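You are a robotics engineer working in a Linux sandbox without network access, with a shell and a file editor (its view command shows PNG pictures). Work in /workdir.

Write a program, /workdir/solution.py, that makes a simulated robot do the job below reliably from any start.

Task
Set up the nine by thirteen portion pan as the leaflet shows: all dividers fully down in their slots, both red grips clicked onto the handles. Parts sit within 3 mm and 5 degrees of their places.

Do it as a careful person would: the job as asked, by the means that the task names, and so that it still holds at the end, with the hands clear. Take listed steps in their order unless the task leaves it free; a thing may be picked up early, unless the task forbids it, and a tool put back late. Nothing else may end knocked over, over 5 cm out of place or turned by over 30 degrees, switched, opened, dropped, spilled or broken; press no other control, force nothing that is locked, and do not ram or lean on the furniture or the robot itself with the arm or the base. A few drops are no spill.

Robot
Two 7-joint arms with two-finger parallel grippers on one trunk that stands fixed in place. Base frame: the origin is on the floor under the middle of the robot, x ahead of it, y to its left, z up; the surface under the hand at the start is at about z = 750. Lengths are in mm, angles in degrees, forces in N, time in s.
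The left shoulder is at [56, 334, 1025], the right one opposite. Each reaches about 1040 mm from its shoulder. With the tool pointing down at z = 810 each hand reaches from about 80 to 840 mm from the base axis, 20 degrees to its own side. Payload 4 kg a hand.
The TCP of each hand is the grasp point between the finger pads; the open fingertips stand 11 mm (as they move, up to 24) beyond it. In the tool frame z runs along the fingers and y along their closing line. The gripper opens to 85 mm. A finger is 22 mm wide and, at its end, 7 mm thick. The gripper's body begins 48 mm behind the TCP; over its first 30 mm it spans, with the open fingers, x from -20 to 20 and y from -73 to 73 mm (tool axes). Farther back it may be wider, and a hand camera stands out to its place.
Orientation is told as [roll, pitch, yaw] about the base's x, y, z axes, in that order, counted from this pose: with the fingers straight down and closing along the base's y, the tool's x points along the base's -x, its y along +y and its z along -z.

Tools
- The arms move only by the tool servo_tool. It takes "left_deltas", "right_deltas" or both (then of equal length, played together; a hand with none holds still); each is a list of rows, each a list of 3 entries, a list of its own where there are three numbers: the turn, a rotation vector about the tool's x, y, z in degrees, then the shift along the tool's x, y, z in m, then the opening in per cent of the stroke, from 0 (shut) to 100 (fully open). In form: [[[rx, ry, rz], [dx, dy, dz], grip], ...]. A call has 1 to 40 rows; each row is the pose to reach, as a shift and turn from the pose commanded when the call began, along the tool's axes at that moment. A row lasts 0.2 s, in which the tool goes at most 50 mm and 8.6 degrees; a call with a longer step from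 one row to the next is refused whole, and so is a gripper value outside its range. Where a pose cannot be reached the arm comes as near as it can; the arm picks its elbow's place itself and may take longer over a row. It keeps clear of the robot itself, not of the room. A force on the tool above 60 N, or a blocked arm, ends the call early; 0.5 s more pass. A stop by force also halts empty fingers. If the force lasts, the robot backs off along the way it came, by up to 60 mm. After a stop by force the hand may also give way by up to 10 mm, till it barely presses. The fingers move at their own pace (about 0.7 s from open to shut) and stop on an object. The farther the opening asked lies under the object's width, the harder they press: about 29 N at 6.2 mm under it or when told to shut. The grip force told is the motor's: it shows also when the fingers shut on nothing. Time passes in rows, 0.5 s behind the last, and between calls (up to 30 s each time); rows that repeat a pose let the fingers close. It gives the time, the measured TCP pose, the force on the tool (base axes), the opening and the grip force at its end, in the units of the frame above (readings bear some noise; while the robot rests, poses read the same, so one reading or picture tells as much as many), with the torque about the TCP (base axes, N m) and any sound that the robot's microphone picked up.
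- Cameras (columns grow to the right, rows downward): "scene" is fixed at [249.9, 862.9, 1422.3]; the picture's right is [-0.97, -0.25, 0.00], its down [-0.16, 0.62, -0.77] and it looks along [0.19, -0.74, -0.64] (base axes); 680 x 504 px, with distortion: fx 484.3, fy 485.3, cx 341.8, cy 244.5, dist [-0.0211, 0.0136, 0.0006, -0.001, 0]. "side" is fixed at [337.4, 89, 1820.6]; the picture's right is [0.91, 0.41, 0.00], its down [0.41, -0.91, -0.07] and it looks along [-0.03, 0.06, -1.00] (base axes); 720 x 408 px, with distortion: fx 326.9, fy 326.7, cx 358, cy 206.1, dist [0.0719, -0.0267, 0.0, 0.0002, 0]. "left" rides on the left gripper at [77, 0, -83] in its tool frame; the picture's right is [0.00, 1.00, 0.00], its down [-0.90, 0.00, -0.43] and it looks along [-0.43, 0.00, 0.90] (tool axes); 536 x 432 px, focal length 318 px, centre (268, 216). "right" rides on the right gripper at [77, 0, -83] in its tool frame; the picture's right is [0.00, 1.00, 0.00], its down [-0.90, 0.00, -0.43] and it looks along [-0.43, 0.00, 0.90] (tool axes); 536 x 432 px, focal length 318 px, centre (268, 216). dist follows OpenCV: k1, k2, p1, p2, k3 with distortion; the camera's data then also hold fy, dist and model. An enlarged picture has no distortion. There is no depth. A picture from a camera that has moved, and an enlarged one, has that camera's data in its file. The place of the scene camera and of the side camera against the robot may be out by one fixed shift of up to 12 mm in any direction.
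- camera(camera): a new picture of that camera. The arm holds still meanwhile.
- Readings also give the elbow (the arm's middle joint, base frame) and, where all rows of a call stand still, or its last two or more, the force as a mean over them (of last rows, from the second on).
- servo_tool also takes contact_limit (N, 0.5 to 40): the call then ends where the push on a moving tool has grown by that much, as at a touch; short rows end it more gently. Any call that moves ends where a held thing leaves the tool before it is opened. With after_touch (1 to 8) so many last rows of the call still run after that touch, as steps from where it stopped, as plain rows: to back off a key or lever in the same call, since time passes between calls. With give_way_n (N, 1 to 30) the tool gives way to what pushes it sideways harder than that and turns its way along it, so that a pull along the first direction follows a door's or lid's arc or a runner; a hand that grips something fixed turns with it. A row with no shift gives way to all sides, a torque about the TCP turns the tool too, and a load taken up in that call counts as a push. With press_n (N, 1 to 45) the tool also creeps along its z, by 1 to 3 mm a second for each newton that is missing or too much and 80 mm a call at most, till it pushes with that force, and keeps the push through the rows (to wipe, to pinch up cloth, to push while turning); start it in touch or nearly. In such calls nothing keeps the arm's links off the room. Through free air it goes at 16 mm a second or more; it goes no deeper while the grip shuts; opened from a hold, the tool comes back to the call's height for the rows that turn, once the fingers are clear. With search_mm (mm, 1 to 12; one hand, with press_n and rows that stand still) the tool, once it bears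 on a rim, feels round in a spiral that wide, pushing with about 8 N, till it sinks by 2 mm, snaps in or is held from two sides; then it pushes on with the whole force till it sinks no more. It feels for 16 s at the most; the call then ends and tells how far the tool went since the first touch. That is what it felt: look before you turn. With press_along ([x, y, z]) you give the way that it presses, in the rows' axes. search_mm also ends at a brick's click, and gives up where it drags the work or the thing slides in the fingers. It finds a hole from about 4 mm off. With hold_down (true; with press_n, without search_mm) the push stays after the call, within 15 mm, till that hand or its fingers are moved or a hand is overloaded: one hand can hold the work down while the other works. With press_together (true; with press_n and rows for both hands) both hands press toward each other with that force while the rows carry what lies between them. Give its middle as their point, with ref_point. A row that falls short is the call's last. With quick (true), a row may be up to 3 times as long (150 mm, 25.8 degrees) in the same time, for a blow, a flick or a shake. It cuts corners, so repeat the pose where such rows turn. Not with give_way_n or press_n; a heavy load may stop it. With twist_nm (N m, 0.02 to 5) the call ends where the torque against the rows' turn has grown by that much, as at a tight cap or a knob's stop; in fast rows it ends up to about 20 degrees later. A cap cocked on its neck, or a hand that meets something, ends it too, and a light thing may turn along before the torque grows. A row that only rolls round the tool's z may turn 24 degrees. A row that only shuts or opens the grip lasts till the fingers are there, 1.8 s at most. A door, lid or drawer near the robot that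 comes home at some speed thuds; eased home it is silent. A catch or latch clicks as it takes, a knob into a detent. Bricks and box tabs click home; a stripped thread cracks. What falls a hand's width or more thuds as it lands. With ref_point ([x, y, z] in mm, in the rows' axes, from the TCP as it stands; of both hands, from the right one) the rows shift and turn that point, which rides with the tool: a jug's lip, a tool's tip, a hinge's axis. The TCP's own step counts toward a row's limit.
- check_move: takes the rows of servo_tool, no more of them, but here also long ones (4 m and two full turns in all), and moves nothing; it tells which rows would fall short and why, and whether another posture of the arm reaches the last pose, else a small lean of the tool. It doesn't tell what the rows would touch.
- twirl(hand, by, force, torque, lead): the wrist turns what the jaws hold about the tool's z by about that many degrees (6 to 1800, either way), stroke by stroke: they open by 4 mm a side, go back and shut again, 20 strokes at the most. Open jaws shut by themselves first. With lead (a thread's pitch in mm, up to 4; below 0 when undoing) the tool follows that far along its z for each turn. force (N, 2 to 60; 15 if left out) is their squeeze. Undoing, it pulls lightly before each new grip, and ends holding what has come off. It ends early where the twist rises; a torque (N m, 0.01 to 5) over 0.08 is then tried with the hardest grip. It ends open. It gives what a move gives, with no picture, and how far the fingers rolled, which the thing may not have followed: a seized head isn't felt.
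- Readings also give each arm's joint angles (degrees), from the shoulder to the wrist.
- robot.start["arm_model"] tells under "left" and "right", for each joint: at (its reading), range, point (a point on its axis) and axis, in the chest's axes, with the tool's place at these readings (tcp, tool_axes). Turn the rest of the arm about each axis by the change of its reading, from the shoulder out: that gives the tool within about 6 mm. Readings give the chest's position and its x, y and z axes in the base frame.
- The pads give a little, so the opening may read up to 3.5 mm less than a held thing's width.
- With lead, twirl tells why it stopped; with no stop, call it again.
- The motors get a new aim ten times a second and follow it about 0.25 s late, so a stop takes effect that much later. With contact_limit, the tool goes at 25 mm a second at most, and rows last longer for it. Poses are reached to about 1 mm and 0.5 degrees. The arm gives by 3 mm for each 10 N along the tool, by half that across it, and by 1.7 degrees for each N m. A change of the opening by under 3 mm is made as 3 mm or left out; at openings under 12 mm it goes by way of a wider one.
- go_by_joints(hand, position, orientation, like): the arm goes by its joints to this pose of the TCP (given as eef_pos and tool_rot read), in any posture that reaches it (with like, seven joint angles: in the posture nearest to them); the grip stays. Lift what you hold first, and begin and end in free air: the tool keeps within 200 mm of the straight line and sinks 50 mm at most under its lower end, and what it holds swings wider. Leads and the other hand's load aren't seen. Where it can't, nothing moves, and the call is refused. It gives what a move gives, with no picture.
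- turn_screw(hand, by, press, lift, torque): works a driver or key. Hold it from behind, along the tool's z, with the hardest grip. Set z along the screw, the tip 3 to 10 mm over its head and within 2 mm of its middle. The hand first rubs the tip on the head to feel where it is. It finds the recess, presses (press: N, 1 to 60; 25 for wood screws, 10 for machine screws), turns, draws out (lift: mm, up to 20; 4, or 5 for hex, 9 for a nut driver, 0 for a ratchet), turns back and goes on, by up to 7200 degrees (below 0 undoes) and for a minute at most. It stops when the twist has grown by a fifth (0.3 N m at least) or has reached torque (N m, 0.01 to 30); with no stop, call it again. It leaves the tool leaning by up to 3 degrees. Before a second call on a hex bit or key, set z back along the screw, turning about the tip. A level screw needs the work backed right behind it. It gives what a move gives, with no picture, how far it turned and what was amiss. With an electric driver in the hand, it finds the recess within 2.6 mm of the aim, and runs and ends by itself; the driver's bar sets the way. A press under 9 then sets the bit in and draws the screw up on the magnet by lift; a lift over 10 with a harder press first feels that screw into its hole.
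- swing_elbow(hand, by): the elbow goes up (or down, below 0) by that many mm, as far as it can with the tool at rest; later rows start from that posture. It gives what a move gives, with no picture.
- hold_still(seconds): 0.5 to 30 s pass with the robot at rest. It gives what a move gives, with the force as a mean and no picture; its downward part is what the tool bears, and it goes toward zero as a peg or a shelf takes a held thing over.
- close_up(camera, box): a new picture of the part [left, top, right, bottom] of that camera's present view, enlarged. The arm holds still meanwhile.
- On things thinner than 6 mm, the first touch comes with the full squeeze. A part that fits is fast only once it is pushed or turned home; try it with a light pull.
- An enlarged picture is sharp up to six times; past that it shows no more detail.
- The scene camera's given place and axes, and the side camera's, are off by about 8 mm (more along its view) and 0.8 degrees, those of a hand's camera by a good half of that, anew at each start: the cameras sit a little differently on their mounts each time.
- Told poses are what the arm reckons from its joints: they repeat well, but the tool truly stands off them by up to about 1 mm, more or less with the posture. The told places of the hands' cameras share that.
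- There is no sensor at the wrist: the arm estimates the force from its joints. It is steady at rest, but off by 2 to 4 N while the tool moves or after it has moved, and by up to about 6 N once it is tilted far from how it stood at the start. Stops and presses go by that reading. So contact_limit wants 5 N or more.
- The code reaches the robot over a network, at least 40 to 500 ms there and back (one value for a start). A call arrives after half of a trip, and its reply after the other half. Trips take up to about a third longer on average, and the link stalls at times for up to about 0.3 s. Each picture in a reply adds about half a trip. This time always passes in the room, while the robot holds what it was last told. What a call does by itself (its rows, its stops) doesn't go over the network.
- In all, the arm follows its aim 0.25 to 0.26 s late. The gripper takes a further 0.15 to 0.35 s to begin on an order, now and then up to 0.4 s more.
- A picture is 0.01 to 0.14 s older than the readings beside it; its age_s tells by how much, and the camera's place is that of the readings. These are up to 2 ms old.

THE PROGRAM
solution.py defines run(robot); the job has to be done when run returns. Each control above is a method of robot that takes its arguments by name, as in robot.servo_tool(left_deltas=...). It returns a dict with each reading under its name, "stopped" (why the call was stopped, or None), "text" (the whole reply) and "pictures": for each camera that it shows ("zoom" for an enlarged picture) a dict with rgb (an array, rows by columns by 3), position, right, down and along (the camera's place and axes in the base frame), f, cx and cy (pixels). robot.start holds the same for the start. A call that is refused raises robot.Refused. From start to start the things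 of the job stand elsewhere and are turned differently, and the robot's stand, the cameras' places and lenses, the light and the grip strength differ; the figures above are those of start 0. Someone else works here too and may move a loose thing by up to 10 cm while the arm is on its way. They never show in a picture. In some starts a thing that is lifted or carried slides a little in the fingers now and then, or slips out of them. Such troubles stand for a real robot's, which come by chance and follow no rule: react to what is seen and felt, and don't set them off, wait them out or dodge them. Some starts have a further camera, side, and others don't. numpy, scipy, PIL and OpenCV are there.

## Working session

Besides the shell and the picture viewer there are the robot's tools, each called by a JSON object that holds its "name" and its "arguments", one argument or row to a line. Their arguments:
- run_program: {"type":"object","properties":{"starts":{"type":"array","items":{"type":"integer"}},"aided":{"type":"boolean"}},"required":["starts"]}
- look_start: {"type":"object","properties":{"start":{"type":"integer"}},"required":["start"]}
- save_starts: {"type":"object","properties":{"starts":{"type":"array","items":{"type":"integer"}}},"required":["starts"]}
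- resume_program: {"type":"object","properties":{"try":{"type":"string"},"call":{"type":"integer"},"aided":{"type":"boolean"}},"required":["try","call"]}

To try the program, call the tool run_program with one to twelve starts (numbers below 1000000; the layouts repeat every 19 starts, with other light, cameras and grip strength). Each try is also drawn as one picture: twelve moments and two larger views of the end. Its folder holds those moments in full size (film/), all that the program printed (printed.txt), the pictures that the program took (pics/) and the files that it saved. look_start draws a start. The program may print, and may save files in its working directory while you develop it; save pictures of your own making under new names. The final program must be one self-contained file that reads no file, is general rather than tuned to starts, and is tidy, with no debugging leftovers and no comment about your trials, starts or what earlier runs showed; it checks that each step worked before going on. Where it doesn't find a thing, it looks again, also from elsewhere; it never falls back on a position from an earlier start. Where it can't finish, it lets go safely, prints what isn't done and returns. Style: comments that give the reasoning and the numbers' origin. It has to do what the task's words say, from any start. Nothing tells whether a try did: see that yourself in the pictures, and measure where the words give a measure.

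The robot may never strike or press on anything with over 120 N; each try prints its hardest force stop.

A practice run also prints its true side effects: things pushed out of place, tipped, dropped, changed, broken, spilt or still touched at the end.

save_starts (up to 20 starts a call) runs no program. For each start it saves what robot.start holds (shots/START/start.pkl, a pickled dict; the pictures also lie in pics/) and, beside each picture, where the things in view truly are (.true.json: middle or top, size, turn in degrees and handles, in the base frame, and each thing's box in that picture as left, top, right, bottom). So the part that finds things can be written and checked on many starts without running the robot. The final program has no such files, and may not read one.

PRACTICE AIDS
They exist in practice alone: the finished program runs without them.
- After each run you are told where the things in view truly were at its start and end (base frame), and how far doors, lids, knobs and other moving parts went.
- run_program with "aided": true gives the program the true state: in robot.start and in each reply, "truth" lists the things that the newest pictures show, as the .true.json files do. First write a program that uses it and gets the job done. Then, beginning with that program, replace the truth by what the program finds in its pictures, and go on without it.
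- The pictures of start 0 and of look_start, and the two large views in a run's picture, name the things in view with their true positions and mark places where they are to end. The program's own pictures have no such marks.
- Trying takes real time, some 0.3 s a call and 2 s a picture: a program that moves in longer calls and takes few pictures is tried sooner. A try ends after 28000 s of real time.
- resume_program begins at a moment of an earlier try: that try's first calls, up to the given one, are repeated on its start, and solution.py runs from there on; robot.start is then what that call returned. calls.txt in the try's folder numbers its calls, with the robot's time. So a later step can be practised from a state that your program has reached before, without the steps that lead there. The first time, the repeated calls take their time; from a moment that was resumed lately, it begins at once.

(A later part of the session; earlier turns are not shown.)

{"name": "run_program", "arguments": {
  "starts": [310,311,312,313,314,315,316,317,318,319]
}}

```text
start 310: the program ran to its end; ended at 1064 s after 464 calls; force stops 0; side effects: none; picture: runs/034_start310/film.png
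truly, at the start (base frame, mm): portion pan middle [595.0, 34.0, 789.0], turned -90.0 degrees; long divider middle [547.0, 368.0, 793.0], turned 0.0 degrees; long divider middle [547.0, 328.0, 793.0], turned 0.0 degrees; long divider middle [547.0, 288.0, 793.0], turned 0.0 degrees; short divider middle [486.0, -215.0, 793.0], turned 0.0 degrees; short divider middle [485.0, -245.0, 793.0], turned 0.0 degrees; short divider middle [485.0, -275.0, 793.0], turned 0.0 degrees; short divider middle [485.0, -305.0, 793.0], turned 0.0 degrees; short divider middle [485.0, -335.0, 793.0], turned 0.0 degrees; short divider middle [485.0, -365.0, 793.0], turned 0.0 degrees; silicone grip middle [386.0, 135.0, 771.0], turned 17.0 degrees; silicone grip middle [418.0, -19.0, 771.0], turned -59.0 degrees; short divider holder middle [485.0, -290.0, 773.0], turned -90.0 degrees; long divider holder middle [547.0, 328.0, 773.0], turned -90.0 degrees; beech pastry board middle [545.0, 13.0, 756.0], turned -90.0 degrees
truly, at the end (base frame, mm): portion pan middle [596.0, 34.0, 789.0], turned -90.0 degrees; long divider middle [539.0, 35.0, 789.0], turned -90.0 degrees; long divider middle [596.0, 34.0, 789.0], turned -90.0 degrees; long divider middle [653.0, 34.0, 789.0], turned -90.0 degrees; short divider middle [597.0, 151.0, 789.0], turned 0.0 degrees; short divider middle [597.0, 105.0, 789.0], turned 0.0 degrees; short divider middle [596.0, 58.0, 789.0], turned 0.0 degrees; short divider middle [596.0, 11.0, 789.0], turned 0.0 degrees; short divider middle [596.0, -37.0, 789.0], turned 0.0 degrees; short divider middle [596.0, -83.0, 789.0], turned 0.0 degrees; silicone grip middle [597.0, 234.0, 812.0], turned 90.0 degrees; silicone grip middle [595.0, -166.0,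 812.0], turned -90.0 degrees; plastic measure middle [610.0, -684.0, 753.0], turned 178.0 degrees; long divider holder middle [547.0, 328.0, 773.0], turned -90.0 degrees; short divider holder middle [485.0, -288.0, 773.0], turned -90.0 degrees
a long divider slipped out of the left hand; trying again
a short divider slipped out of the right hand; trying again
All nine dividers are down in their slots and both grips have clicked on.

start 311: the program ran to its end; ended at 867 s after 432 calls; force stops 0; side effects: none; picture: runs/034_start311/film.png
truly, at the start (base frame, mm): portion pan middle [498.0, 48.0, 789.0], turned -89.0 degrees; long divider middle [443.0, 380.0, 793.0], turned 1.0 degrees; long divider middle [444.0, 340.0, 793.0], turned 1.0 degrees; long divider middle [444.0, 300.0, 793.0], turned 1.0 degrees; short divider middle [393.0, -204.0, 793.0], turned 1.0 degrees; short divider middle [393.0, -234.0, 793.0], turned 1.0 degrees; short divider middle [393.0, -264.0, 793.0], turned 1.0 degrees; short divider middle [394.0, -294.0, 793.0], turned 1.0 degrees; short divider middle [394.0, -324.0, 793.0], turned 1.0 degrees; short divider middle [395.0, -354.0, 793.0], turned 1.0 degrees; silicone grip middle [275.0, 124.0, 771.0], turned 1.0 degrees; silicone grip middle [294.0, -141.0, 771.0], turned -128.0 degrees; short divider holder middle [394.0, -279.0, 773.0], turned -89.0 degrees; beech pastry board middle [448.0, 25.0, 756.0], turned -89.0 degrees; long divider holder middle [444.0, 340.0, 773.0], turned -89.0 degrees; pan leaflet middle [787.0, 37.0, 883.0], turned -92.0 degrees
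truly, at the end (base frame, mm): portion pan middle [498.0, 47.0, 789.0], turned -89.0 degrees; long divider middle [441.0, 47.0, 789.0], turned -89.0 degrees; long divider middle [498.0, 47.0, 789.0], turned -89.0 degrees; long divider middle [555.0, 48.0, 789.0], turned -89.0 degrees; short divider middle [497.0, 165.0, 789.0], turned 1.0 degrees; short divider middle [497.0, 118.0, 789.0], turned 1.0 degrees; short divider middle [498.0, 70.0, 789.0], turned 1.0 degrees; short divider middle [499.0, 23.0, 789.0], turned 1.0 degrees; short divider middle [499.0, -24.0, 789.0], turned 1.0 degrees; short divider middle [500.0, -71.0, 789.0], turned 1.0 degrees; silicone grip middle [496.0, 247.0, 812.0], turned 91.0 degrees; silicone grip middle [501.0, -153.0, 812.0], turned -90.0 degrees; plastic measure middle [510.0, -684.0, 753.0], turned 178.0 degrees; long divider holder middle [444.0, 340.0, 773.0], turned -89.0 degrees; plastic measure middle [690.0, -660.0, 752.0], turned 10.0 degrees; plastic measure middle [670.0, -792.0, 753.0], turned -5.0 degrees
All nine dividers are down in their slots and both grips have clicked on.

start 312: the program ran to its end; ended at 940 s after 443 calls; force stops 0; side effects: none; picture: runs/034_start312/film.png
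truly, at the start (base frame, mm): portion pan middle [446.0, 0.0, 789.0], turned -90.0 degrees; long divider middle [396.0, 333.0, 793.0], turned 0.0 degrees; long divider middle [396.0, 293.0, 793.0], turned 0.0 degrees; long divider middle [396.0, 253.0, 793.0], turned 0.0 degrees; short divider middle [338.0, -250.0, 793.0], turned 0.0 degrees; short divider middle [338.0, -280.0, 793.0], turned 0.0 degrees; short divider middle [338.0, -310.0, 793.0], turned 0.0 degrees; short divider middle [338.0, -340.0, 793.0], turned 0.0 degrees; short divider middle [338.0, -370.0, 793.0], turned 0.0 degrees; short divider middle [338.0, -400.0, 793.0], turned 0.0 degrees; silicone grip middle [222.0, 71.0, 771.0], turned -11.0 degrees; silicone grip middle [241.0, -101.0, 771.0], turned -159.0 degrees; short divider holder middle [338.0, -325.0, 773.0], turned -90.0 degrees; beech pastry board middle [396.0, -22.0, 756.0], turned -90.0 degrees; pan leaflet middle [726.0, 9.0, 883.0], turned -82.0 degrees; long divider holder middle [396.0, 293.0, 773.0], turned -90.0 degrees
truly, at the end (base frame, mm): portion pan middle [447.0, 0.0, 789.0], turned -90.0 degrees; long divider middle [390.0, 0.0, 789.0], turned -90.0 degrees; long divider middle [447.0, 0.0, 789.0], turned -90.0 degrees; long divider middle [504.0, 0.0, 789.0], turned -90.0 degrees; short divider middle [447.0, 118.0, 789.0], turned 0.0 degrees; short divider middle [446.0, 71.0, 789.0], turned 0.0 degrees; short divider middle [447.0, 23.0, 789.0], turned 0.0 degrees; short divider middle [447.0, -24.0, 789.0], turned 0.0 degrees; short divider middle [447.0, -71.0, 789.0], turned 0.0 degrees; short divider middle [447.0, -118.0, 789.0], turned 0.0 degrees; silicone grip middle [446.0, 200.0, 812.0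], turned -90.0 degrees; silicone grip middle [447.0, -200.0, 812.0], turned -90.0 degrees; plastic measure middle [460.0, -734.0, 753.0], turned 178.0 degrees; plastic measure middle [640.0, -710.0, 752.0], turned 10.0 degrees; short divider holder middle [338.0, -325.0, 773.0], turned -90.0 degrees; long divider holder middle [396.0, 297.0, 773.0], turned -90.0 degrees
All nine dividers are down in their slots and both grips have clicked on.

start 313: the program ran to its end; ended at 979 s after 457 calls; force stops 0; side effects: none; picture: runs/034_start313/film.png
truly, at the start (base frame, mm): portion pan middle [595.0, 93.0, 789.0], turned -90.0 degrees; long divider middle [545.0, 426.0, 793.0], turned 0.0 degrees; long divider middle [545.0, 386.0, 793.0], turned 0.0 degrees; long divider middle [545.0, 346.0, 793.0], turned 0.0 degrees; short divider middle [487.0, -157.0, 793.0], turned 0.0 degrees; short divider middle [487.0, -187.0, 793.0], turned 0.0 degrees; short divider middle [487.0, -217.0, 793.0], turned 0.0 degrees; short divider middle [487.0, -247.0, 793.0], turned 0.0 degrees; short divider middle [487.0, -277.0, 793.0], turned 0.0 degrees; short divider middle [487.0, -307.0, 793.0], turned 0.0 degrees; silicone grip middle [399.0, 112.0, 771.0], turned 48.0 degrees; silicone grip middle [404.0, -81.0, 771.0], turned 88.0 degrees; short divider holder middle [487.0, -232.0, 773.0], turned -90.0 degrees; beech pastry board middle [545.0, 71.0, 756.0], turned -90.0 degrees; long divider holder middle [545.0, 386.0, 773.0], turned -90.0 degrees; pan leaflet middle [889.0, 89.0, 883.0], turned -85.0 degrees
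truly, at the end (base frame, mm): portion pan middle [596.0, 94.0, 789.0], turned -90.0 degrees; long divider middle [539.0, 94.0, 789.0], turned -90.0 degrees; long divider middle [596.0, 94.0, 789.0], turned -90.0 degrees; long divider middle [654.0, 94.0, 789.0], turned -90.0 degrees; short divider middle [597.0, 212.0, 789.0], turned 0.0 degrees; short divider middle [596.0, 165.0, 789.0], turned 0.0 degrees; short divider middle [597.0, 118.0, 789.0], turned 0.0 degrees; short divider middle [597.0, 71.0, 789.0], turned 0.0 degrees; short divider middle [597.0, 24.0, 789.0], turned 0.0 degrees; short divider middle [597.0, -24.0, 789.0], turned 0.0 degrees; silicone grip middle [597.0, 294.0, 812.0], turned 90.0 degrees; silicone grip middle [596.0, -106.0, 812.0], turned 90.0 degrees; plastic measure middle [610.0, -634.0, 753.0], turned 178.0 degrees; long divider holder middle [545.0, 386.0, 773.0], turned -90.0 degrees
a short divider slipped out of the left hand; trying again
All nine dividers are down in their slots and both grips have clicked on.

start 314: the program ran to its end; ended at 924 s after 433 calls; force stops 0; side effects: none; picture: runs/034_start314/film.png
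truly, at the start (base frame, mm): portion pan middle [502.0, 185.0, 789.0], turned -90.0 degrees; long divider middle [450.0, 517.0, 793.0], turned 0.0 degrees; long divider middle [450.0, 477.0, 793.0], turned 0.0 degrees; long divider middle [450.0, 437.0, 793.0], turned 0.0 degrees; short divider middle [395.0, -66.0, 793.0], turned 0.0 degrees; short divider middle [395.0, -96.0, 793.0], turned 0.0 degrees; short divider middle [395.0, -126.0, 793.0], turned 0.0 degrees; short divider middle [395.0, -156.0, 793.0], turned 0.0 degrees; short divider middle [395.0, -186.0, 793.0], turned 0.0 degrees; short divider middle [396.0, -216.0, 793.0], turned 0.0 degrees; silicone grip middle [306.0, 319.0, 771.0], turned 73.0 degrees; silicone grip middle [311.0, 119.0, 771.0], turned -79.0 degrees; short divider holder middle [395.0, -141.0, 773.0], turned -90.0 degrees; beech pastry board middle [452.0, 162.0, 756.0], turned -90.0 degrees; long divider holder middle [450.0, 477.0, 773.0], turned -90.0 degrees; pan leaflet middle [790.0, 163.0, 883.0], turned -98.0 degrees
truly, at the end (base frame, mm): portion pan middle [502.0, 185.0, 789.0], turned -90.0 degrees; long divider middle [445.0, 184.0, 789.0], turned -90.0 degrees; long divider middle [502.0, 185.0, 789.0], turned -90.0 degrees; long divider middle [559.0, 185.0, 789.0], turned -90.0 degrees; short divider middle [502.0, 303.0, 789.0], turned 0.0 degrees; short divider middle [501.0, 256.0, 789.0], turned 0.0 degrees; short divider middle [502.0, 209.0, 789.0], turned 0.0 degrees; short divider middle [503.0, 161.0, 789.0], turned 0.0 degrees; short divider middle [502.0, 114.0, 789.0], turned 0.0 degrees; short divider middle [503.0, 67.0, 789.0], turned 0.0 degrees; silicone grip middle [501.0, 385.0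, 812.0], turned 90.0 degrees; silicone grip middle [503.0, -15.0, 812.0], turned -90.0 degrees; long divider holder middle [450.0, 480.0, 773.0], turned -90.0 degrees; plastic measure middle [510.0, -534.0, 753.0], turned 178.0 degrees; plastic measure middle [670.0, -642.0, 753.0], turned -5.0 degrees; plastic measure middle [690.0, -511.0, 752.0], turned 10.0 degrees
All nine dividers are down in their slots and both grips have clicked on.

start 315: the program ran to its end; ended at 887 s after 435 calls; force stops 0; side effects: none; picture: runs/034_start315/film.png
truly, at the start (base frame, mm): portion pan middle [501.0, 137.0, 789.0], turned -90.0 degrees; long divider middle [450.0, 470.0, 793.0], turned 0.0 degrees; long divider middle [451.0, 430.0, 793.0], turned 0.0 degrees; long divider middle [451.0, 390.0, 793.0], turned 0.0 degrees; short divider middle [393.0, -113.0, 793.0], turned 0.0 degrees; short divider middle [393.0, -143.0, 793.0], turned 0.0 degrees; short divider middle [393.0, -173.0, 793.0], turned 0.0 degrees; short divider middle [394.0, -203.0, 793.0], turned 0.0 degrees; short divider middle [394.0, -233.0, 793.0], turned 0.0 degrees; short divider middle [394.0, -263.0, 793.0], turned 0.0 degrees; silicone grip middle [318.0, 270.0, 771.0], turned 163.0 degrees; silicone grip middle [338.0, 6.0, 771.0], turned 167.0 degrees; short divider holder middle [393.0, -188.0, 773.0], turned -90.0 degrees; beech pastry board middle [451.0, 115.0, 756.0], turned -90.0 degrees; long divider holder middle [451.0, 430.0, 773.0], turned -90.0 degrees; pan leaflet middle [772.0, 157.0, 883.0], turned -94.0 degrees
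truly, at the end (base frame, mm): portion pan middle [502.0, 137.0, 789.0], turned -90.0 degrees; long divider middle [444.0, 137.0, 789.0], turned -90.0 degrees; long divider middle [502.0, 137.0, 789.0], turned -90.0 degrees; long divider middle [559.0, 137.0, 789.0], turned -90.0 degrees; short divider middle [502.0, 254.0, 789.0], turned 0.0 degrees; short divider middle [501.0, 207.0, 789.0], turned 0.0 degrees; short divider middle [502.0, 160.0, 789.0], turned 0.0 degrees; short divider middle [502.0, 113.0, 789.0], turned 0.0 degrees; short divider middle [502.0, 66.0, 789.0], turned 0.0 degrees; short divider middle [503.0, 19.0, 789.0], turned 0.0 degrees; silicone grip middle [501.0, 337.0, 812.0], turned 90.0 degrees; silicone grip middle [502.0, -63.0, 812.0], turned 90.0 degrees; plastic measure middle [510.0, -634.0, 753.0], turned 178.0 degrees; long divider holder middle [451.0, 429.0, 773.0], turned -90.0 degrees; plastic measure middle [690.0, -611.0, 752.0], turned 10.0 degrees; plastic measure middle [670.0, -742.0, 753.0], turned -5.0 degrees
All nine dividers are down in their slots and both grips have clicked on.

start 316: the program ran to its end; ended at 973 s after 446 calls; force stops 0; side effects: none; picture: runs/034_start316/film.png
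truly, at the start (base frame, mm): portion pan middle [499.0, 212.0, 789.0], turned -90.0 degrees; long divider middle [451.0, 545.0, 793.0], turned 0.0 degrees; long divider middle [451.0, 505.0, 793.0], turned 0.0 degrees; long divider middle [451.0, 465.0, 793.0], turned 0.0 degrees; short divider middle [389.0, -38.0, 793.0], turned 0.0 degrees; short divider middle [389.0, -68.0, 793.0], turned 0.0 degrees; short divider middle [389.0, -98.0, 793.0], turned 0.0 degrees; short divider middle [388.0, -128.0, 793.0], turned 0.0 degrees; short divider middle [388.0, -158.0, 793.0], turned 0.0 degrees; short divider middle [388.0, -188.0, 793.0], turned 0.0 degrees; silicone grip middle [311.0, 333.0, 771.0], turned -59.0 degrees; silicone grip middle [313.0, 106.0, 771.0], turned 0.0 degrees; short divider holder middle [389.0, -113.0, 773.0], turned -90.0 degrees; beech pastry board middle [449.0, 190.0, 756.0], turned -90.0 degrees; long divider holder middle [451.0, 505.0, 773.0], turned -90.0 degrees; pan leaflet middle [769.0, 152.0, 883.0], turned -89.0 degrees
truly, at the end (base frame, mm): portion pan middle [499.0, 212.0, 789.0], turned -90.0 degrees; long divider middle [442.0, 212.0, 789.0], turned -90.0 degrees; long divider middle [499.0, 212.0, 789.0], turned -90.0 degrees; long divider middle [557.0, 211.0, 789.0], turned -90.0 degrees; short divider middle [501.0, 330.0, 789.0], turned 0.0 degrees; short divider middle [500.0, 282.0, 789.0], turned 0.0 degrees; short divider middle [500.0, 236.0, 789.0], turned 0.0 degrees; short divider middle [499.0, 188.0, 789.0], turned 0.0 degrees; short divider middle [499.0, 141.0, 789.0], turned 0.0 degrees; short divider middle [499.0, 94.0, 789.0], turned 0.0 degrees; silicone grip middle [501.0, 412.0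, 812.0], turned -91.0 degrees; silicone grip middle [498.0, 12.0, 812.0], turned 90.0 degrees; long divider holder middle [451.0, 506.0, 773.0], turned -90.0 degrees; plastic measure middle [510.0, -584.0, 753.0], turned 178.0 degrees; plastic measure middle [670.0, -692.0, 753.0], turned -5.0 degrees; plastic measure middle [690.0, -561.0, 752.0], turned 10.0 degrees
All nine dividers are down in their slots and both grips have clicked on.

start 317: the program ran to its end; ended at 826 s after 412 calls; force stops 0; side effects: none; picture: runs/034_start317/film.png
truly, at the start (base frame, mm): portion pan middle [645.0, 143.0, 789.0], turned -90.0 degrees; long divider middle [595.0, 476.0, 793.0], turned 0.0 degrees; long divider middle [595.0, 436.0, 793.0], turned 0.0 degrees; long divider middle [595.0, 396.0, 793.0], turned 0.0 degrees; short divider middle [537.0, -107.0, 793.0], turned 0.0 degrees; short divider middle [537.0, -137.0, 793.0], turned 0.0 degrees; short divider middle [537.0, -167.0, 793.0], turned 0.0 degrees; short divider middle [537.0, -197.0, 793.0], turned 0.0 degrees; short divider middle [537.0, -227.0, 793.0], turned 0.0 degrees; short divider middle [537.0, -257.0, 793.0], turned 0.0 degrees; silicone grip middle [472.0, 221.0, 771.0], turned 141.0 degrees; silicone grip middle [435.0, 101.0, 771.0], turned 1.0 degrees; short divider holder middle [537.0, -182.0, 773.0], turned -90.0 degrees; long divider holder middle [595.0, 436.0, 773.0], turned -90.0 degrees; beech pastry board middle [595.0, 121.0, 756.0], turned -90.0 degrees
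truly, at the end (base frame, mm): portion pan middle [646.0, 143.0, 789.0], turned -90.0 degrees; long divider middle [589.0, 143.0, 789.0], turned -90.0 degrees; long divider middle [646.0, 143.0, 789.0], turned -90.0 degrees; long divider middle [703.0, 143.0, 789.0], turned -90.0 degrees; short divider middle [646.0, 261.0, 789.0], turned 0.0 degrees; short divider middle [646.0, 215.0, 789.0], turned 0.0 degrees; short divider middle [646.0, 167.0, 789.0], turned 0.0 degrees; short divider middle [646.0, 119.0, 789.0], turned 0.0 degrees; short divider middle [646.0, 73.0, 789.0], turned 0.0 degrees; short divider middle [646.0, 25.0, 789.0], turned 0.0 degrees; silicone grip middle [646.0, 343.0, 812.0], turned 90.0 degrees; silicone grip middle [645.0, -57.0, 812.0], turned 90.0 degrees; long divider holder middle [595.0, 437.0, 773.0], turned -90.0 degrees; plastic measure middle [660.0, -584.0, 753.0], turned 178.0 degrees
All nine dividers are down in their slots and both grips have clicked on.

start 318: the program ran to its end; ended at 914 s after 455 calls; force stops 0; side effects: none; picture: runs/034_start318/film.png
truly, at the start (base frame, mm): portion pan middle [595.0, 194.0, 789.0], turned -90.0 degrees; long divider middle [543.0, 527.0, 793.0], turned 0.0 degrees; long divider middle [543.0, 487.0, 793.0], turned 0.0 degrees; long divider middle [543.0, 447.0, 793.0], turned 0.0 degrees; short divider middle [490.0, -57.0, 793.0], turned 0.0 degrees; short divider middle [490.0, -87.0, 793.0], turned 0.0 degrees; short divider middle [490.0, -117.0, 793.0], turned 0.0 degrees; short divider middle [490.0, -147.0, 793.0], turned 0.0 degrees; short divider middle [490.0, -177.0, 793.0], turned 0.0 degrees; short divider middle [491.0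, -207.0, 793.0], turned 0.0 degrees; silicone grip middle [410.0, 256.0, 771.0], turned 0.0 degrees; silicone grip middle [394.0, 8.0, 771.0], turned 121.0 degrees; short divider holder middle [490.0, -132.0, 773.0], turned -90.0 degrees; beech pastry board middle [546.0, 172.0, 756.0], turned -90.0 degrees; long divider holder middle [543.0, 487.0, 773.0], turned -90.0 degrees
truly, at the end (base frame, mm): portion pan middle [596.0, 194.0, 789.0], turned -89.0 degrees; long divider middle [539.0, 193.0, 789.0], turned -89.0 degrees; long divider middle [596.0, 194.0, 789.0], turned -89.0 degrees; long divider middle [654.0, 194.0, 789.0], turned -89.0 degrees; short divider middle [595.0, 311.0, 789.0], turned 1.0 degrees; short divider middle [596.0, 264.0, 789.0], turned 1.0 degrees; short divider middle [596.0, 217.0, 789.0], turned 1.0 degrees; short divider middle [597.0, 170.0, 789.0], turned 1.0 degrees; short divider middle [598.0, 123.0, 789.0], turned 1.0 degrees; short divider middle [598.0, 76.0, 789.0], turned 1.0 degrees; silicone grip middle [594.0, 394.0, 812.0], turned 90.0 degrees; silicone grip middle [598.0, -6.0, 812.0], turned 90.0 degrees; long divider holder middle [543.0, 486.0, 773.0], turned -90.0 degrees; plastic measure middle [610.0, -584.0, 753.0], turned 178.0 degrees
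a short divider slipped out of the right hand; trying again
All nine dividers are down in their slots and both grips have clicked on.

start 319: the program ran to its end; ended at 1045 s after 429 calls; force stops 0; side effects: none; picture: runs/034_start319/film.png
truly, at the start (base frame, mm): portion pan middle [454.0, 71.0, 789.0], turned -91.0 degrees; long divider middle [407.0, 405.0, 793.0], turned -1.0 degrees; long divider middle [407.0, 365.0, 793.0], turned -1.0 degrees; long divider middle [406.0, 325.0, 793.0], turned -1.0 degrees; short divider middle [343.0, -178.0, 793.0], turned -1.0 degrees; short divider middle [343.0, -208.0, 793.0], turned -1.0 degrees; short divider middle [343.0, -238.0, 793.0], turned -1.0 degrees; short divider middle [342.0, -268.0, 793.0], turned -1.0 degrees; short divider middle [342.0, -298.0, 793.0], turned -1.0 degrees; short divider middle [342.0, -328.0, 793.0], turned -1.0 degrees; silicone grip middle [277.0, 96.0, 771.0], turned -109.0 degrees; silicone grip middle [247.0, -60.0, 771.0], turned 60.0 degrees; beech pastry board middle [403.0, 50.0, 756.0], turned -91.0 degrees; short divider holder middle [342.0, -253.0, 773.0], turned -91.0 degrees; long divider holder middle [407.0, 365.0, 773.0], turned -91.0 degrees; pan leaflet middle [749.0, 83.0, 883.0], turned -83.0 degrees
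truly, at the end (base frame, mm): portion pan middle [454.0, 71.0, 789.0], turned -91.0 degrees; long divider middle [397.0, 72.0, 789.0], turned -91.0 degrees; long divider middle [455.0, 71.0, 789.0], turned -91.0 degrees; long divider middle [512.0, 71.0, 789.0], turned -91.0 degrees; short divider middle [455.0, 189.0, 789.0], turned -1.0 degrees; short divider middle [455.0, 142.0, 789.0], turned -1.0 degrees; short divider middle [455.0, 95.0, 789.0], turned -1.0 degrees; short divider middle [454.0, 47.0, 789.0], turned -1.0 degrees; short divider middle [454.0, 0.0, 789.0], turned -1.0 degrees; short divider middle [454.0, -46.0, 789.0], turned -1.0 degrees; silicone grip middle [456.0, 271.0, 812.0], turned -90.0 degrees; silicone grip middle [452.0, -129.0, 812.0], turned 89.0 degrees; plastic measure middle [460.0, -634.0, 753.0], turned 178.0 degrees; long divider holder middle [407.0, 365.0, 773.0], turned -91.0 degrees; plastic measure middle [620.0, -742.0, 753.0], turned -5.0 degrees
All nine dividers are down in their slots and both grips have clicked on.
```

View /workdir/runs/034_start310/film.png

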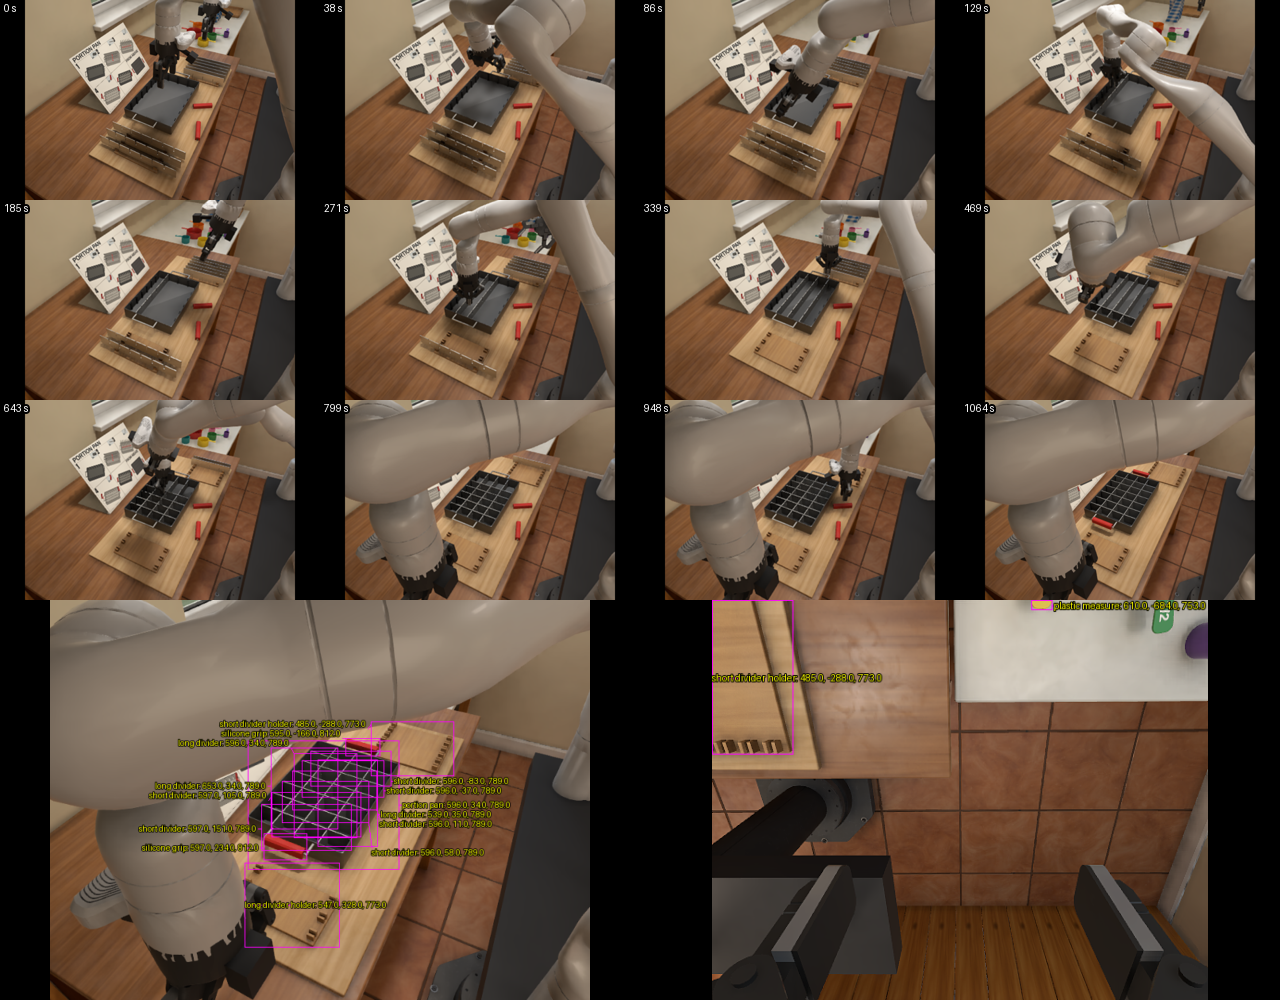

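```bash
cd /workdir && ls runs/034_start310 runs/034_start310/film; cat runs/034_start310/printed.txt; grep -l -i -E "thud|crack" runs/034_*/calls.txt; head -3 runs/034_start310/calls.txt | cut -c1-200; cat src/d_plates.py src/d_seek.py
```

```text
runs/034_start310:
calls.txt
film
film.png
pics
printed.txt
solution.py

runs/034_start310/film:
00_0s.png
01_38s.png
02_86s.png
03_129s.png
04_185s.png
05_271s.png
06_339s.png
07_469s.png
08_643s.png
09_799s.png
10_948s.png
11_1064s.png
a long divider slipped out of the left hand; trying again
a short divider slipped out of the right hand; trying again
All nine dividers are down in their slots and both grips have clicked on.
1 6.0 s go_by_joints
2 12.5 s go_by_joints
3 17.4 s servo_tool


# ---------------------------------------------------------------- the dividers
# The dividers mirror what is round them, so only their edges can be relied on.

# First steps of a fit (three shifts, three turns), for a divider that stands in slots and for any other.
UPRIGHT_SPREAD = np.array([0.3, 0.6, 0.1, 0.1, 0.05, 0.2])
FREE_SPREAD = np.array([1, 1, 1, 2, 0.4, 0.4])


def variants(pose, steps):
    """The pose, nudged by each row of steps."""
    moves = np.tile(np.eye(4), (len(steps), 1, 1))
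    moves[:, :3, 3] = steps[:, :3]
    moves[:, :3, :3] = Rotation.from_rotvec(steps[:, 3:], degrees=True).as_matrix()
    return pose @ moves


def edge_strength(view, pixels, along):
    """0 to 1: how plainly an edge runs through each pixel in that direction; grain gives about 0.1."""
    slopes = sample(view.slopes, pixels)
    across = norm(slopes[..., :3] * along[..., 1:] - slopes[..., 3:] * along[..., :1])
    other = norm(slopes[..., :3] * along[..., :1] + slopes[..., 3:] * along[..., 1:])
    clear = np.maximum(across - other, 0)
    return clear / (clear + 0.3)


def broadside(poses, view):
    """0 to 1: how much of its face each divider shows; seen edge-on, its outline is a single line."""
    facing = np.abs((unit(view.eye - poses[:, :3, 3]) * poses[:, :3, 1]).sum(1))
    return np.clip(facing / 0.3 - 0.3, 0, 1)[:, None]


def outline_support(kind, poses, view, chosen):
    """For each pose and chosen point of the outline: the edge strength there, and its weight."""
    local = (inv(view.camera()) @ poses).astype(np.float32)
    R, t = local[:, :3, :3].transpose(0, 2, 1), local[:, None, :3, 3]
    outward = kind.outward[chosen].astype(np.float32)
    points = kind.points[chosen].astype(np.float32) @ R + t
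    tangents = np.cross(outward, Y).astype(np.float32) @ R
    to_face = -HALF_THICK * R[:, 1:2] * np.sign((R[:, 1:2] * t).sum(-1, keepdims=True))
    along = unit(tangents[..., :2] * points[..., 2:] - points[..., :2] * tangents[..., 2:])
    near, far = (np.float32(view.focal()) * p[..., :2] / np.maximum(p[..., 2:], 1) + view.centre.astype(np.float32)
                 for p in (points + to_face, points - to_face))
    # Where the 2 mm rim of the sheet faces the camera, it shows a second edge.
    rim_shows = ((outward @ R) * points).sum(-1) < 0
    strength = edge_strength(view, near, along)
    strength = np.where(rim_shows, (strength + edge_strength(view, far, along)) / 2, strength)
    return strength, view.shows(near) * np.where(kind.lengthwise[chosen], 1, broadside(poses, view))


def match(kind, poses, views, chosen=None):
    """How well the outline fits the views at each pose; the long and the cross edges count alike."""
    if chosen is None:
        return (match(kind, poses, views, kind.lengthwise) + match(kind, poses, views, ~kind.lengthwise)) / 2
    scores = []
    for first in range(0, len(poses), 2000):
        found = [outline_support(kind, poses[first:first + 2000], view, chosen) for view in views]
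        total = sum((strength * seen).sum(1) for strength, seen in found)
        count = sum(seen.sum(1) for _, seen in found)
        scores.append(total / np.maximum(count, 0.4 * len(kind.points[chosen]) * len(views)))
    return np.concatenate(scores)


def refine(kind, pose, views, spread, rounds=10, count=120):
    """Climbs to the best match near the pose; spread is the first step size in its six freedoms."""
    random = np.random.default_rng(0)
    middle, cloud = np.zeros(6), random.normal(size=(count, 6)) * spread
    for _ in range(rounds):
        steps = middle + cloud
        steps[0] = middle
        # Of equal matches, the one nearer to the given pose wins.
        scores = match(kind, variants(pose, steps), views) - 0.002 * ((steps / np.maximum(spread, 1e-6)) ** 2).sum(1)
        best = steps[np.argsort(-scores)[:count // 8]]
        cloud = random.normal(size=(count, len(best))) @ (best - middle) / np.sqrt(len(best))
        middle = best.mean(0)
    pose = nudged(pose, middle)
    return pose, match(kind, pose[None], views)[0]


def polish(kind, pose, views, doubt):
    """Fits the outline to the edges within two pixels; doubt is how far the pose may be off."""
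    points, outward, d = kind.points, kind.outward, np.zeros(6)
    offsets = span(-2.5, 2.5, 0.25)
    for _ in range(3):
        at, edges = nudged(pose, d), []
        for view in views:
            eye = put(inv(at), view.eye)
            face, rim_shows = Y * HALF_THICK * np.sign(eye[1]), ((eye - points) * outward).sum(1) > 0
            local = np.r_[points + face, points[rim_shows] - face]
            tangents = np.cross(np.r_[outward, outward[rim_shows]], Y)
            pixels, normals = view.normals(put(at, local), tangents @ at[:3, :3].T)
            slopes = sample(view.slopes, pixels[:, None] + offsets[:, None] * normals[:, None])
            across = norm(slopes[..., :3] * normals[:, None, :1] + slopes[..., 3:] * normals[:, None, 1:])
            place, height = peaks(across * np.exp(-offsets ** 2 / 12), offsets)
            weight = view.shows(pixels) * np.clip(height - 0.15, 0, 0.6) / 0.6
            edges.append((view, local, pixels + place[:, None] * normals, normals, weight))

        def residuals(step):
            moved = nudged(pose, d + step)
            return np.concatenate([((view.pixels(put(moved, local)) - pixels) * normals).sum(1) * weight
                                   for view, local, pixels, normals, weight in edges] + [0.6 * (d + step) / doubt])

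        d = d + least_squares(residuals, np.zeros(6), loss="cauchy", f_scale=0.5, max_nfev=8).x
    return nudged(pose, d)


def leaders(steps, scores, margin, count):
    """Indices of the best steps that differ from each other by more than the margin."""
    chosen = []
    for k in np.argsort(-scores)[:4000]:
        if all((np.abs(steps[k] - steps[j]) > margin).any() for j in chosen):
            chosen.append(k)
            if len(chosen) == count:
                break
    return chosen


def fit_in_plane(kind, guess, views, slide, sink, pivot):
    """The pose and the match of a divider that may have moved that far, but only within its plane."""
    swing = np.degrees(0.8 / kind.half)  # moves the ends by less than a pixel
    steps = grid([0], [0], span(-sink, sink, 0.7), [0], span(-pivot, pivot, swing), [0])
    scores = match(kind, variants(guess, steps), views, kind.lengthwise)
    tries = []
    for k in leaders(steps, scores, [1, 1, 2, 1, 3 * swing, 1], 6):
        poses = variants(nudged(guess, steps[k]), grid(span(-slide, slide, 0.5), *[[0]] * 5))
        totals = match(kind, poses, views)
        tries.append((totals.max(), poses[totals.argmax()]))
    tries.sort(key=lambda item: -item[0])
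    fits = np.array([polish(kind, pose, views, np.array([2, 0.5, 2, 0.3, 1, 0.05])) for _, pose in tries[:3]])
    scores = match(kind, fits, views)
    return fits[scores.argmax()], scores.max()


def looks_raised(kind, slot, views, pans):
    """Whether a divider's top edge fits plainly better with an end raised; pans is the pan's pose in each view."""
    ends = grid(span(0, 54, 1.5), span(0, 54, 1.5))
    steps = np.zeros((len(ends), 6))
    steps[:, 2], steps[:, 4] = ends.mean(1), np.degrees((ends[:, 0] - ends[:, 1]) / (2 * kind.half))
    top = kind.points[:, 2] == HALF_HEIGHT
    scores = np.mean([match(kind, variants(pan @ slot, steps), [view], top) for view, pan in zip(views, pans)], 0)
    print("   lift", ends[scores.argmax()], round(scores[0], 2), round(scores.max(), 2))  # DEV
    # Its play in the slot can look like up to 7 mm.
    return ends[scores.argmax()].max() > 7 and scores.max() > scores[0] + 0.1


def standing(view, kind, pan):
    """Poses of the dividers of this kind that stand upright outside the pan, nearest to it first.

    From above, their top edges mirror the ceiling: thin lines that are much bluer than the wood.
    """
    size = 620
    origin = view.on_level(view.centre, RACK_TOP)[:2] - size / 2
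    cool = cv2.GaussianBlur(view.rgb[..., 2] - 0.5 * view.rgb[..., 0], (0, 0), 0.6)  # about 0 on wood
    ridge = cv2.morphologyEx(cool, cv2.MORPH_TOPHAT, np.ones((7, 7), np.uint8))
    lines, valid = view.from_above(np.clip(ridge / 16 - 0.3, 0, 1), origin, (size, size), 1.0, RACK_TOP)
    lines *= valid
    outline = put(pan, np.array([[1, 1, 0], [1, -1, 0], [-1, -1, 0], [-1, 1, 0]]) * [RIM[0] + 8, RIM[1] + 8, 0])
    cv2.fillConvexPoly(lines, np.rint(outline[:, 1::-1] - origin[::-1]).astype(np.int32), 0)
    end, found = int(kind.half) - 2, []
    for yaw in span(-40, 40, 0.8):
        turned = cv2.warpAffine(lines, cv2.getRotationMatrix2D((size / 2, size / 2), -yaw, 1), (size, size))
        # The line has to be there all along, and to stop at both ends.
        whole, piece = cv2.blur(turned, (3, 2 * end + 1)), cv2.blur(turned, (3, 21))
        ends = [np.roll(piece, s * (end - 10), 0) - np.roll(piece, s * (end + 11), 0) for s in (-1, 1)]
        score = np.minimum(np.minimum(*ends), whole) * 0.5 + (sum(ends) + 2 * whole) / 8
        best = score.max(0)
        for column in np.flatnonzero((best > 0.62) & (best == ndimage.maximum_filter1d(best, 15))):
            place = turn(UP * yaw) @ [score[:, column].argmax() - size / 2, column - size / 2, 0]
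            found.append((best[column], level(place + [*(origin + size / 2), RACK_TOP - HALF_HEIGHT], yaw)))
    poses = []
    for _, pose in sorted(found, key=lambda item: -item[0]):
        if all(abs(put(inv(other), pose[:3, 3])[1]) > 12 for other in poses):
            poses.append(pose)
    return sorted(poses, key=lambda pose: abs(put(inv(pose), pan[:3, 3])[1]))


def fit_held(kind, tool, guess, views):
    """A divider in the fingers, which it may have slid or pivoted between: its pose and the match."""
    pads = tool @ frame(UP * 15)
    steps = grid([0], [0], span(-10, 10, 1), [0], span(-20, 20, 0.5), [0])
    poses = variants(pads, steps) @ inv(pads) @ guess
    scores = match(kind, poses, views, kind.lengthwise) - 0.002 * norm(steps)
    fits = []
    for k in leaders(steps, scores, [1, 1, 2, 1, 2, 1], 4):
        slides = variants(poses[k], grid(span(-20, 20, 1), *[[0]] * 5))
        fits.append(refine(kind, slides[match(kind, slides, views).argmax()], views, FREE_SPREAD, 7, 80))
    return max(fits, key=lambda fit: fit[1])


def segments(view):
    """The straight edges in a picture, as the rays through their two ends."""
    root = np.sqrt(view.rgb + 4)
    images = (root.mean(2) * 15.5, np.clip(100 + 30 * (root[..., 0] - root[..., 2]), 0, 255))
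    found = [cv2.createLineSegmentDetector().detect(image.astype(np.uint8))[0] for image in images]
    ends = np.concatenate([np.zeros((0, 2, 2))] + [lines.reshape(-1, 2, 2) for lines in found if lines is not None])
    return view.rays(ends[(norm(ends[:, 0] - ends[:, 1]) > 28) & view.shows(ends.mean(1))])


def edges_in_space(views, near):
    """Middles and directions of the lines near this point that two of the views have in common."""
    lines = []
    for (first, rays), (second, others) in itertools.combinations([(view, segments(view)) for view in views], 2):
        # Each edge and its camera span a plane; the ends of the one are carried onto the plane of the other.
        planes, other_planes = (unit(np.cross(r[:, 0], r[:, 1])) for r in (rays, others))
        i, j = np.nonzero(np.abs(planes @ other_planes.T) < np.cos(np.radians(12)))
        depths = (other_planes[j] @ (second.eye - first.eye))[:, None] / (rays[i] * other_planes[j, None]).sum(-1)
        ends = first.eye + rays[i] * depths[..., None]
        along = unit(others[j, 1] - others[j, 0])[:, None]
        here, there = (np.sort((r * along).sum(-1), 1) for r in (unit(ends - second.eye), others[j]))
        shared = np.minimum(here[:, 1], there[:, 1]) - np.maximum(here[:, 0], there[:, 0])
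        good = ((shared * FOCAL > 20) & (depths > 0).all(1) & (norm(ends.mean(1) - near) < 300)
                & (ends[..., 2] > TABLE_Z - 5).all(1) & (np.abs(ends[..., 2] - near[2]) < 130).all(1))
        lines.append(np.stack([ends.mean(1), unit(ends[:, 1] - ends[:, 0])], 1)[good])
    return np.concatenate(lines)


def line_support(views, middles, directions, places, weights):
    """The mean edge strength at these places along each line; the views count with their weights."""
    points = (middles[:, None] + directions[:, None] * places[:, None]).astype(np.float32)
    total, count = 0, 0
    for view, weight in zip(views, weights):
        pixels = view.pixels(points)
        seen = view.shows(pixels) * weight
        total, count = total + seen * edge_strength(view, pixels, unit(np.gradient(pixels, axis=1))), count + seen
    return total / np.maximum(count, 0.6 * len(views))


def long_edges(kind, views, near):
    """The plainest edges that are as long as the divider, as poses with x along them."""
    middles, directions = edges_in_space(views, near).transpose(1, 0, 2)
    places = span(-2.4, 2.4, 1 / 15) * kind.half
    support = line_support(views, middles, directions, places, np.ones(len(views)))
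    # The edges of board and table run on past both ends.
    window = np.r_[[-0.025] * 6, 0, [1 / 31] * 31, 0, [-0.025] * 6]
    support = ndimage.correlate1d(support, window, 1, mode="constant")
    middles, scores = middles + directions * places[support.argmax(1), None], support.max(1)
    edges = []
    while scores.size and scores.max() > 0.2 and len(edges) < 30:
        k = scores.argmax()
        across = unit(np.cross(UP + 0.01 * Y, directions[k]))
        edges.append(frame(middles[k], np.array([directions[k], across, np.cross(directions[k], across)]).T))
        ends = middles[:, None] + directions[:, None] * [[-60], [60]] - middles[k]
        scores = scores * (norm(np.cross(ends, directions[k])).max(1) > 3.5)
    return edges


def credit(kind, pose, ground):
    """What is added to the match of a stray divider, so that all ways of lying compare fairly."""
    corners = put(inv(ground.pan) @ pose, kind.corners)
    x, over_board = corners[:, 0].mean(), (np.abs(corners - BOARD_MIDDLE) < BOARD_HALF - 8)[:, :2].all(1)
    in_a_wall = (ground.over(put(pose, kind.cloud), ground.tight) < -9).mean() > 0.55
    if in_a_wall or (corners[over_board, 2] < -9).any() or not BOARD_FRONT < x < LEAFLET_X:
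        return -1.0
    # Upright it mirrors the wood and matches less; it stays up only in a rack, or in or against the pan.
    upright = abs(pose[2, 2]) * (x > -RIM[0] - 2 * HALF_HEIGHT)
    # An edge that runs along the top of a wall or of another divider is likely to be just that.
    edges = put(pose, grid(both(HALF_HEIGHT), [0], np.linspace(-1, 1, 21) * kind.half)[:, ::-1]).reshape(2, -1, 3)
    on_tops = (ground.over(edges, ground.wide) < 12) & (edges[..., 2] > BOARD_Z + 38)
    return 0.1 * upright - 0.1 * (on_tops.mean(1).max() > 0.8)


def seek_divider(kind, plain_views, rough, known, ground):
    """The pose of a divider that lies in any way near the rough one, and its match.

    The edges of the known boxes are left out, for a wall of the pan looks much like a divider.
    """
    views = [view.without_edges(known) for view in plain_views]
    sheets, rolls = [], span(0, 358.5, 1.5)
    for edge in long_edges(kind, views, rough[:3, 3]):
        # The other long edge lies anywhere round the first, even on a known one, but not under the table.
        poses = variants(edge, grid([0], [0], [0], rolls, [0], [0])) @ frame(UP * HALF_HEIGHT)
        others = poses[:, :3, 3] + poses[:, :3, 2] * HALF_HEIGHT
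        second = line_support(plain_views, others, poses[:, :3, 0], np.linspace(-1, 1, 31) * kind.half,
                              [broadside(poses, view) for view in views]).mean(1) * (others[:, 2] > TABLE_Z - 5)
        # Straight down is always tried, for the lower edge of one that stands hardly shows.
        sheets += [poses[k] for k in [len(rolls) // 2, *leaders(rolls[:, None], second, 7, 6)]]
    tries = []
    for sheet in sheets:
        # The ends and notches are slid along both.
        poses = variants(sheet, grid(span(-50, 50, 1), [0], [0], (0, 180), [0], [0]))
        pose = poses[match(kind, poses, views, ~kind.lengthwise).argmax()]
        tries.append((match(kind, pose[None], views)[0] + credit(kind, pose, ground), pose))
    fits = [refine(kind, pose, views, FREE_SPREAD, 7, 80) for _, pose in sorted(tries, key=lambda item: -item[0])[:8]]
    pose, score = max([(pose, score + credit(kind, pose, ground)) for pose, score in fits] + [(rough, 0)],
                      key=lambda fit: fit[1])
    return polish(kind, pose, plain_views, FREE_SPREAD / 2), score
```

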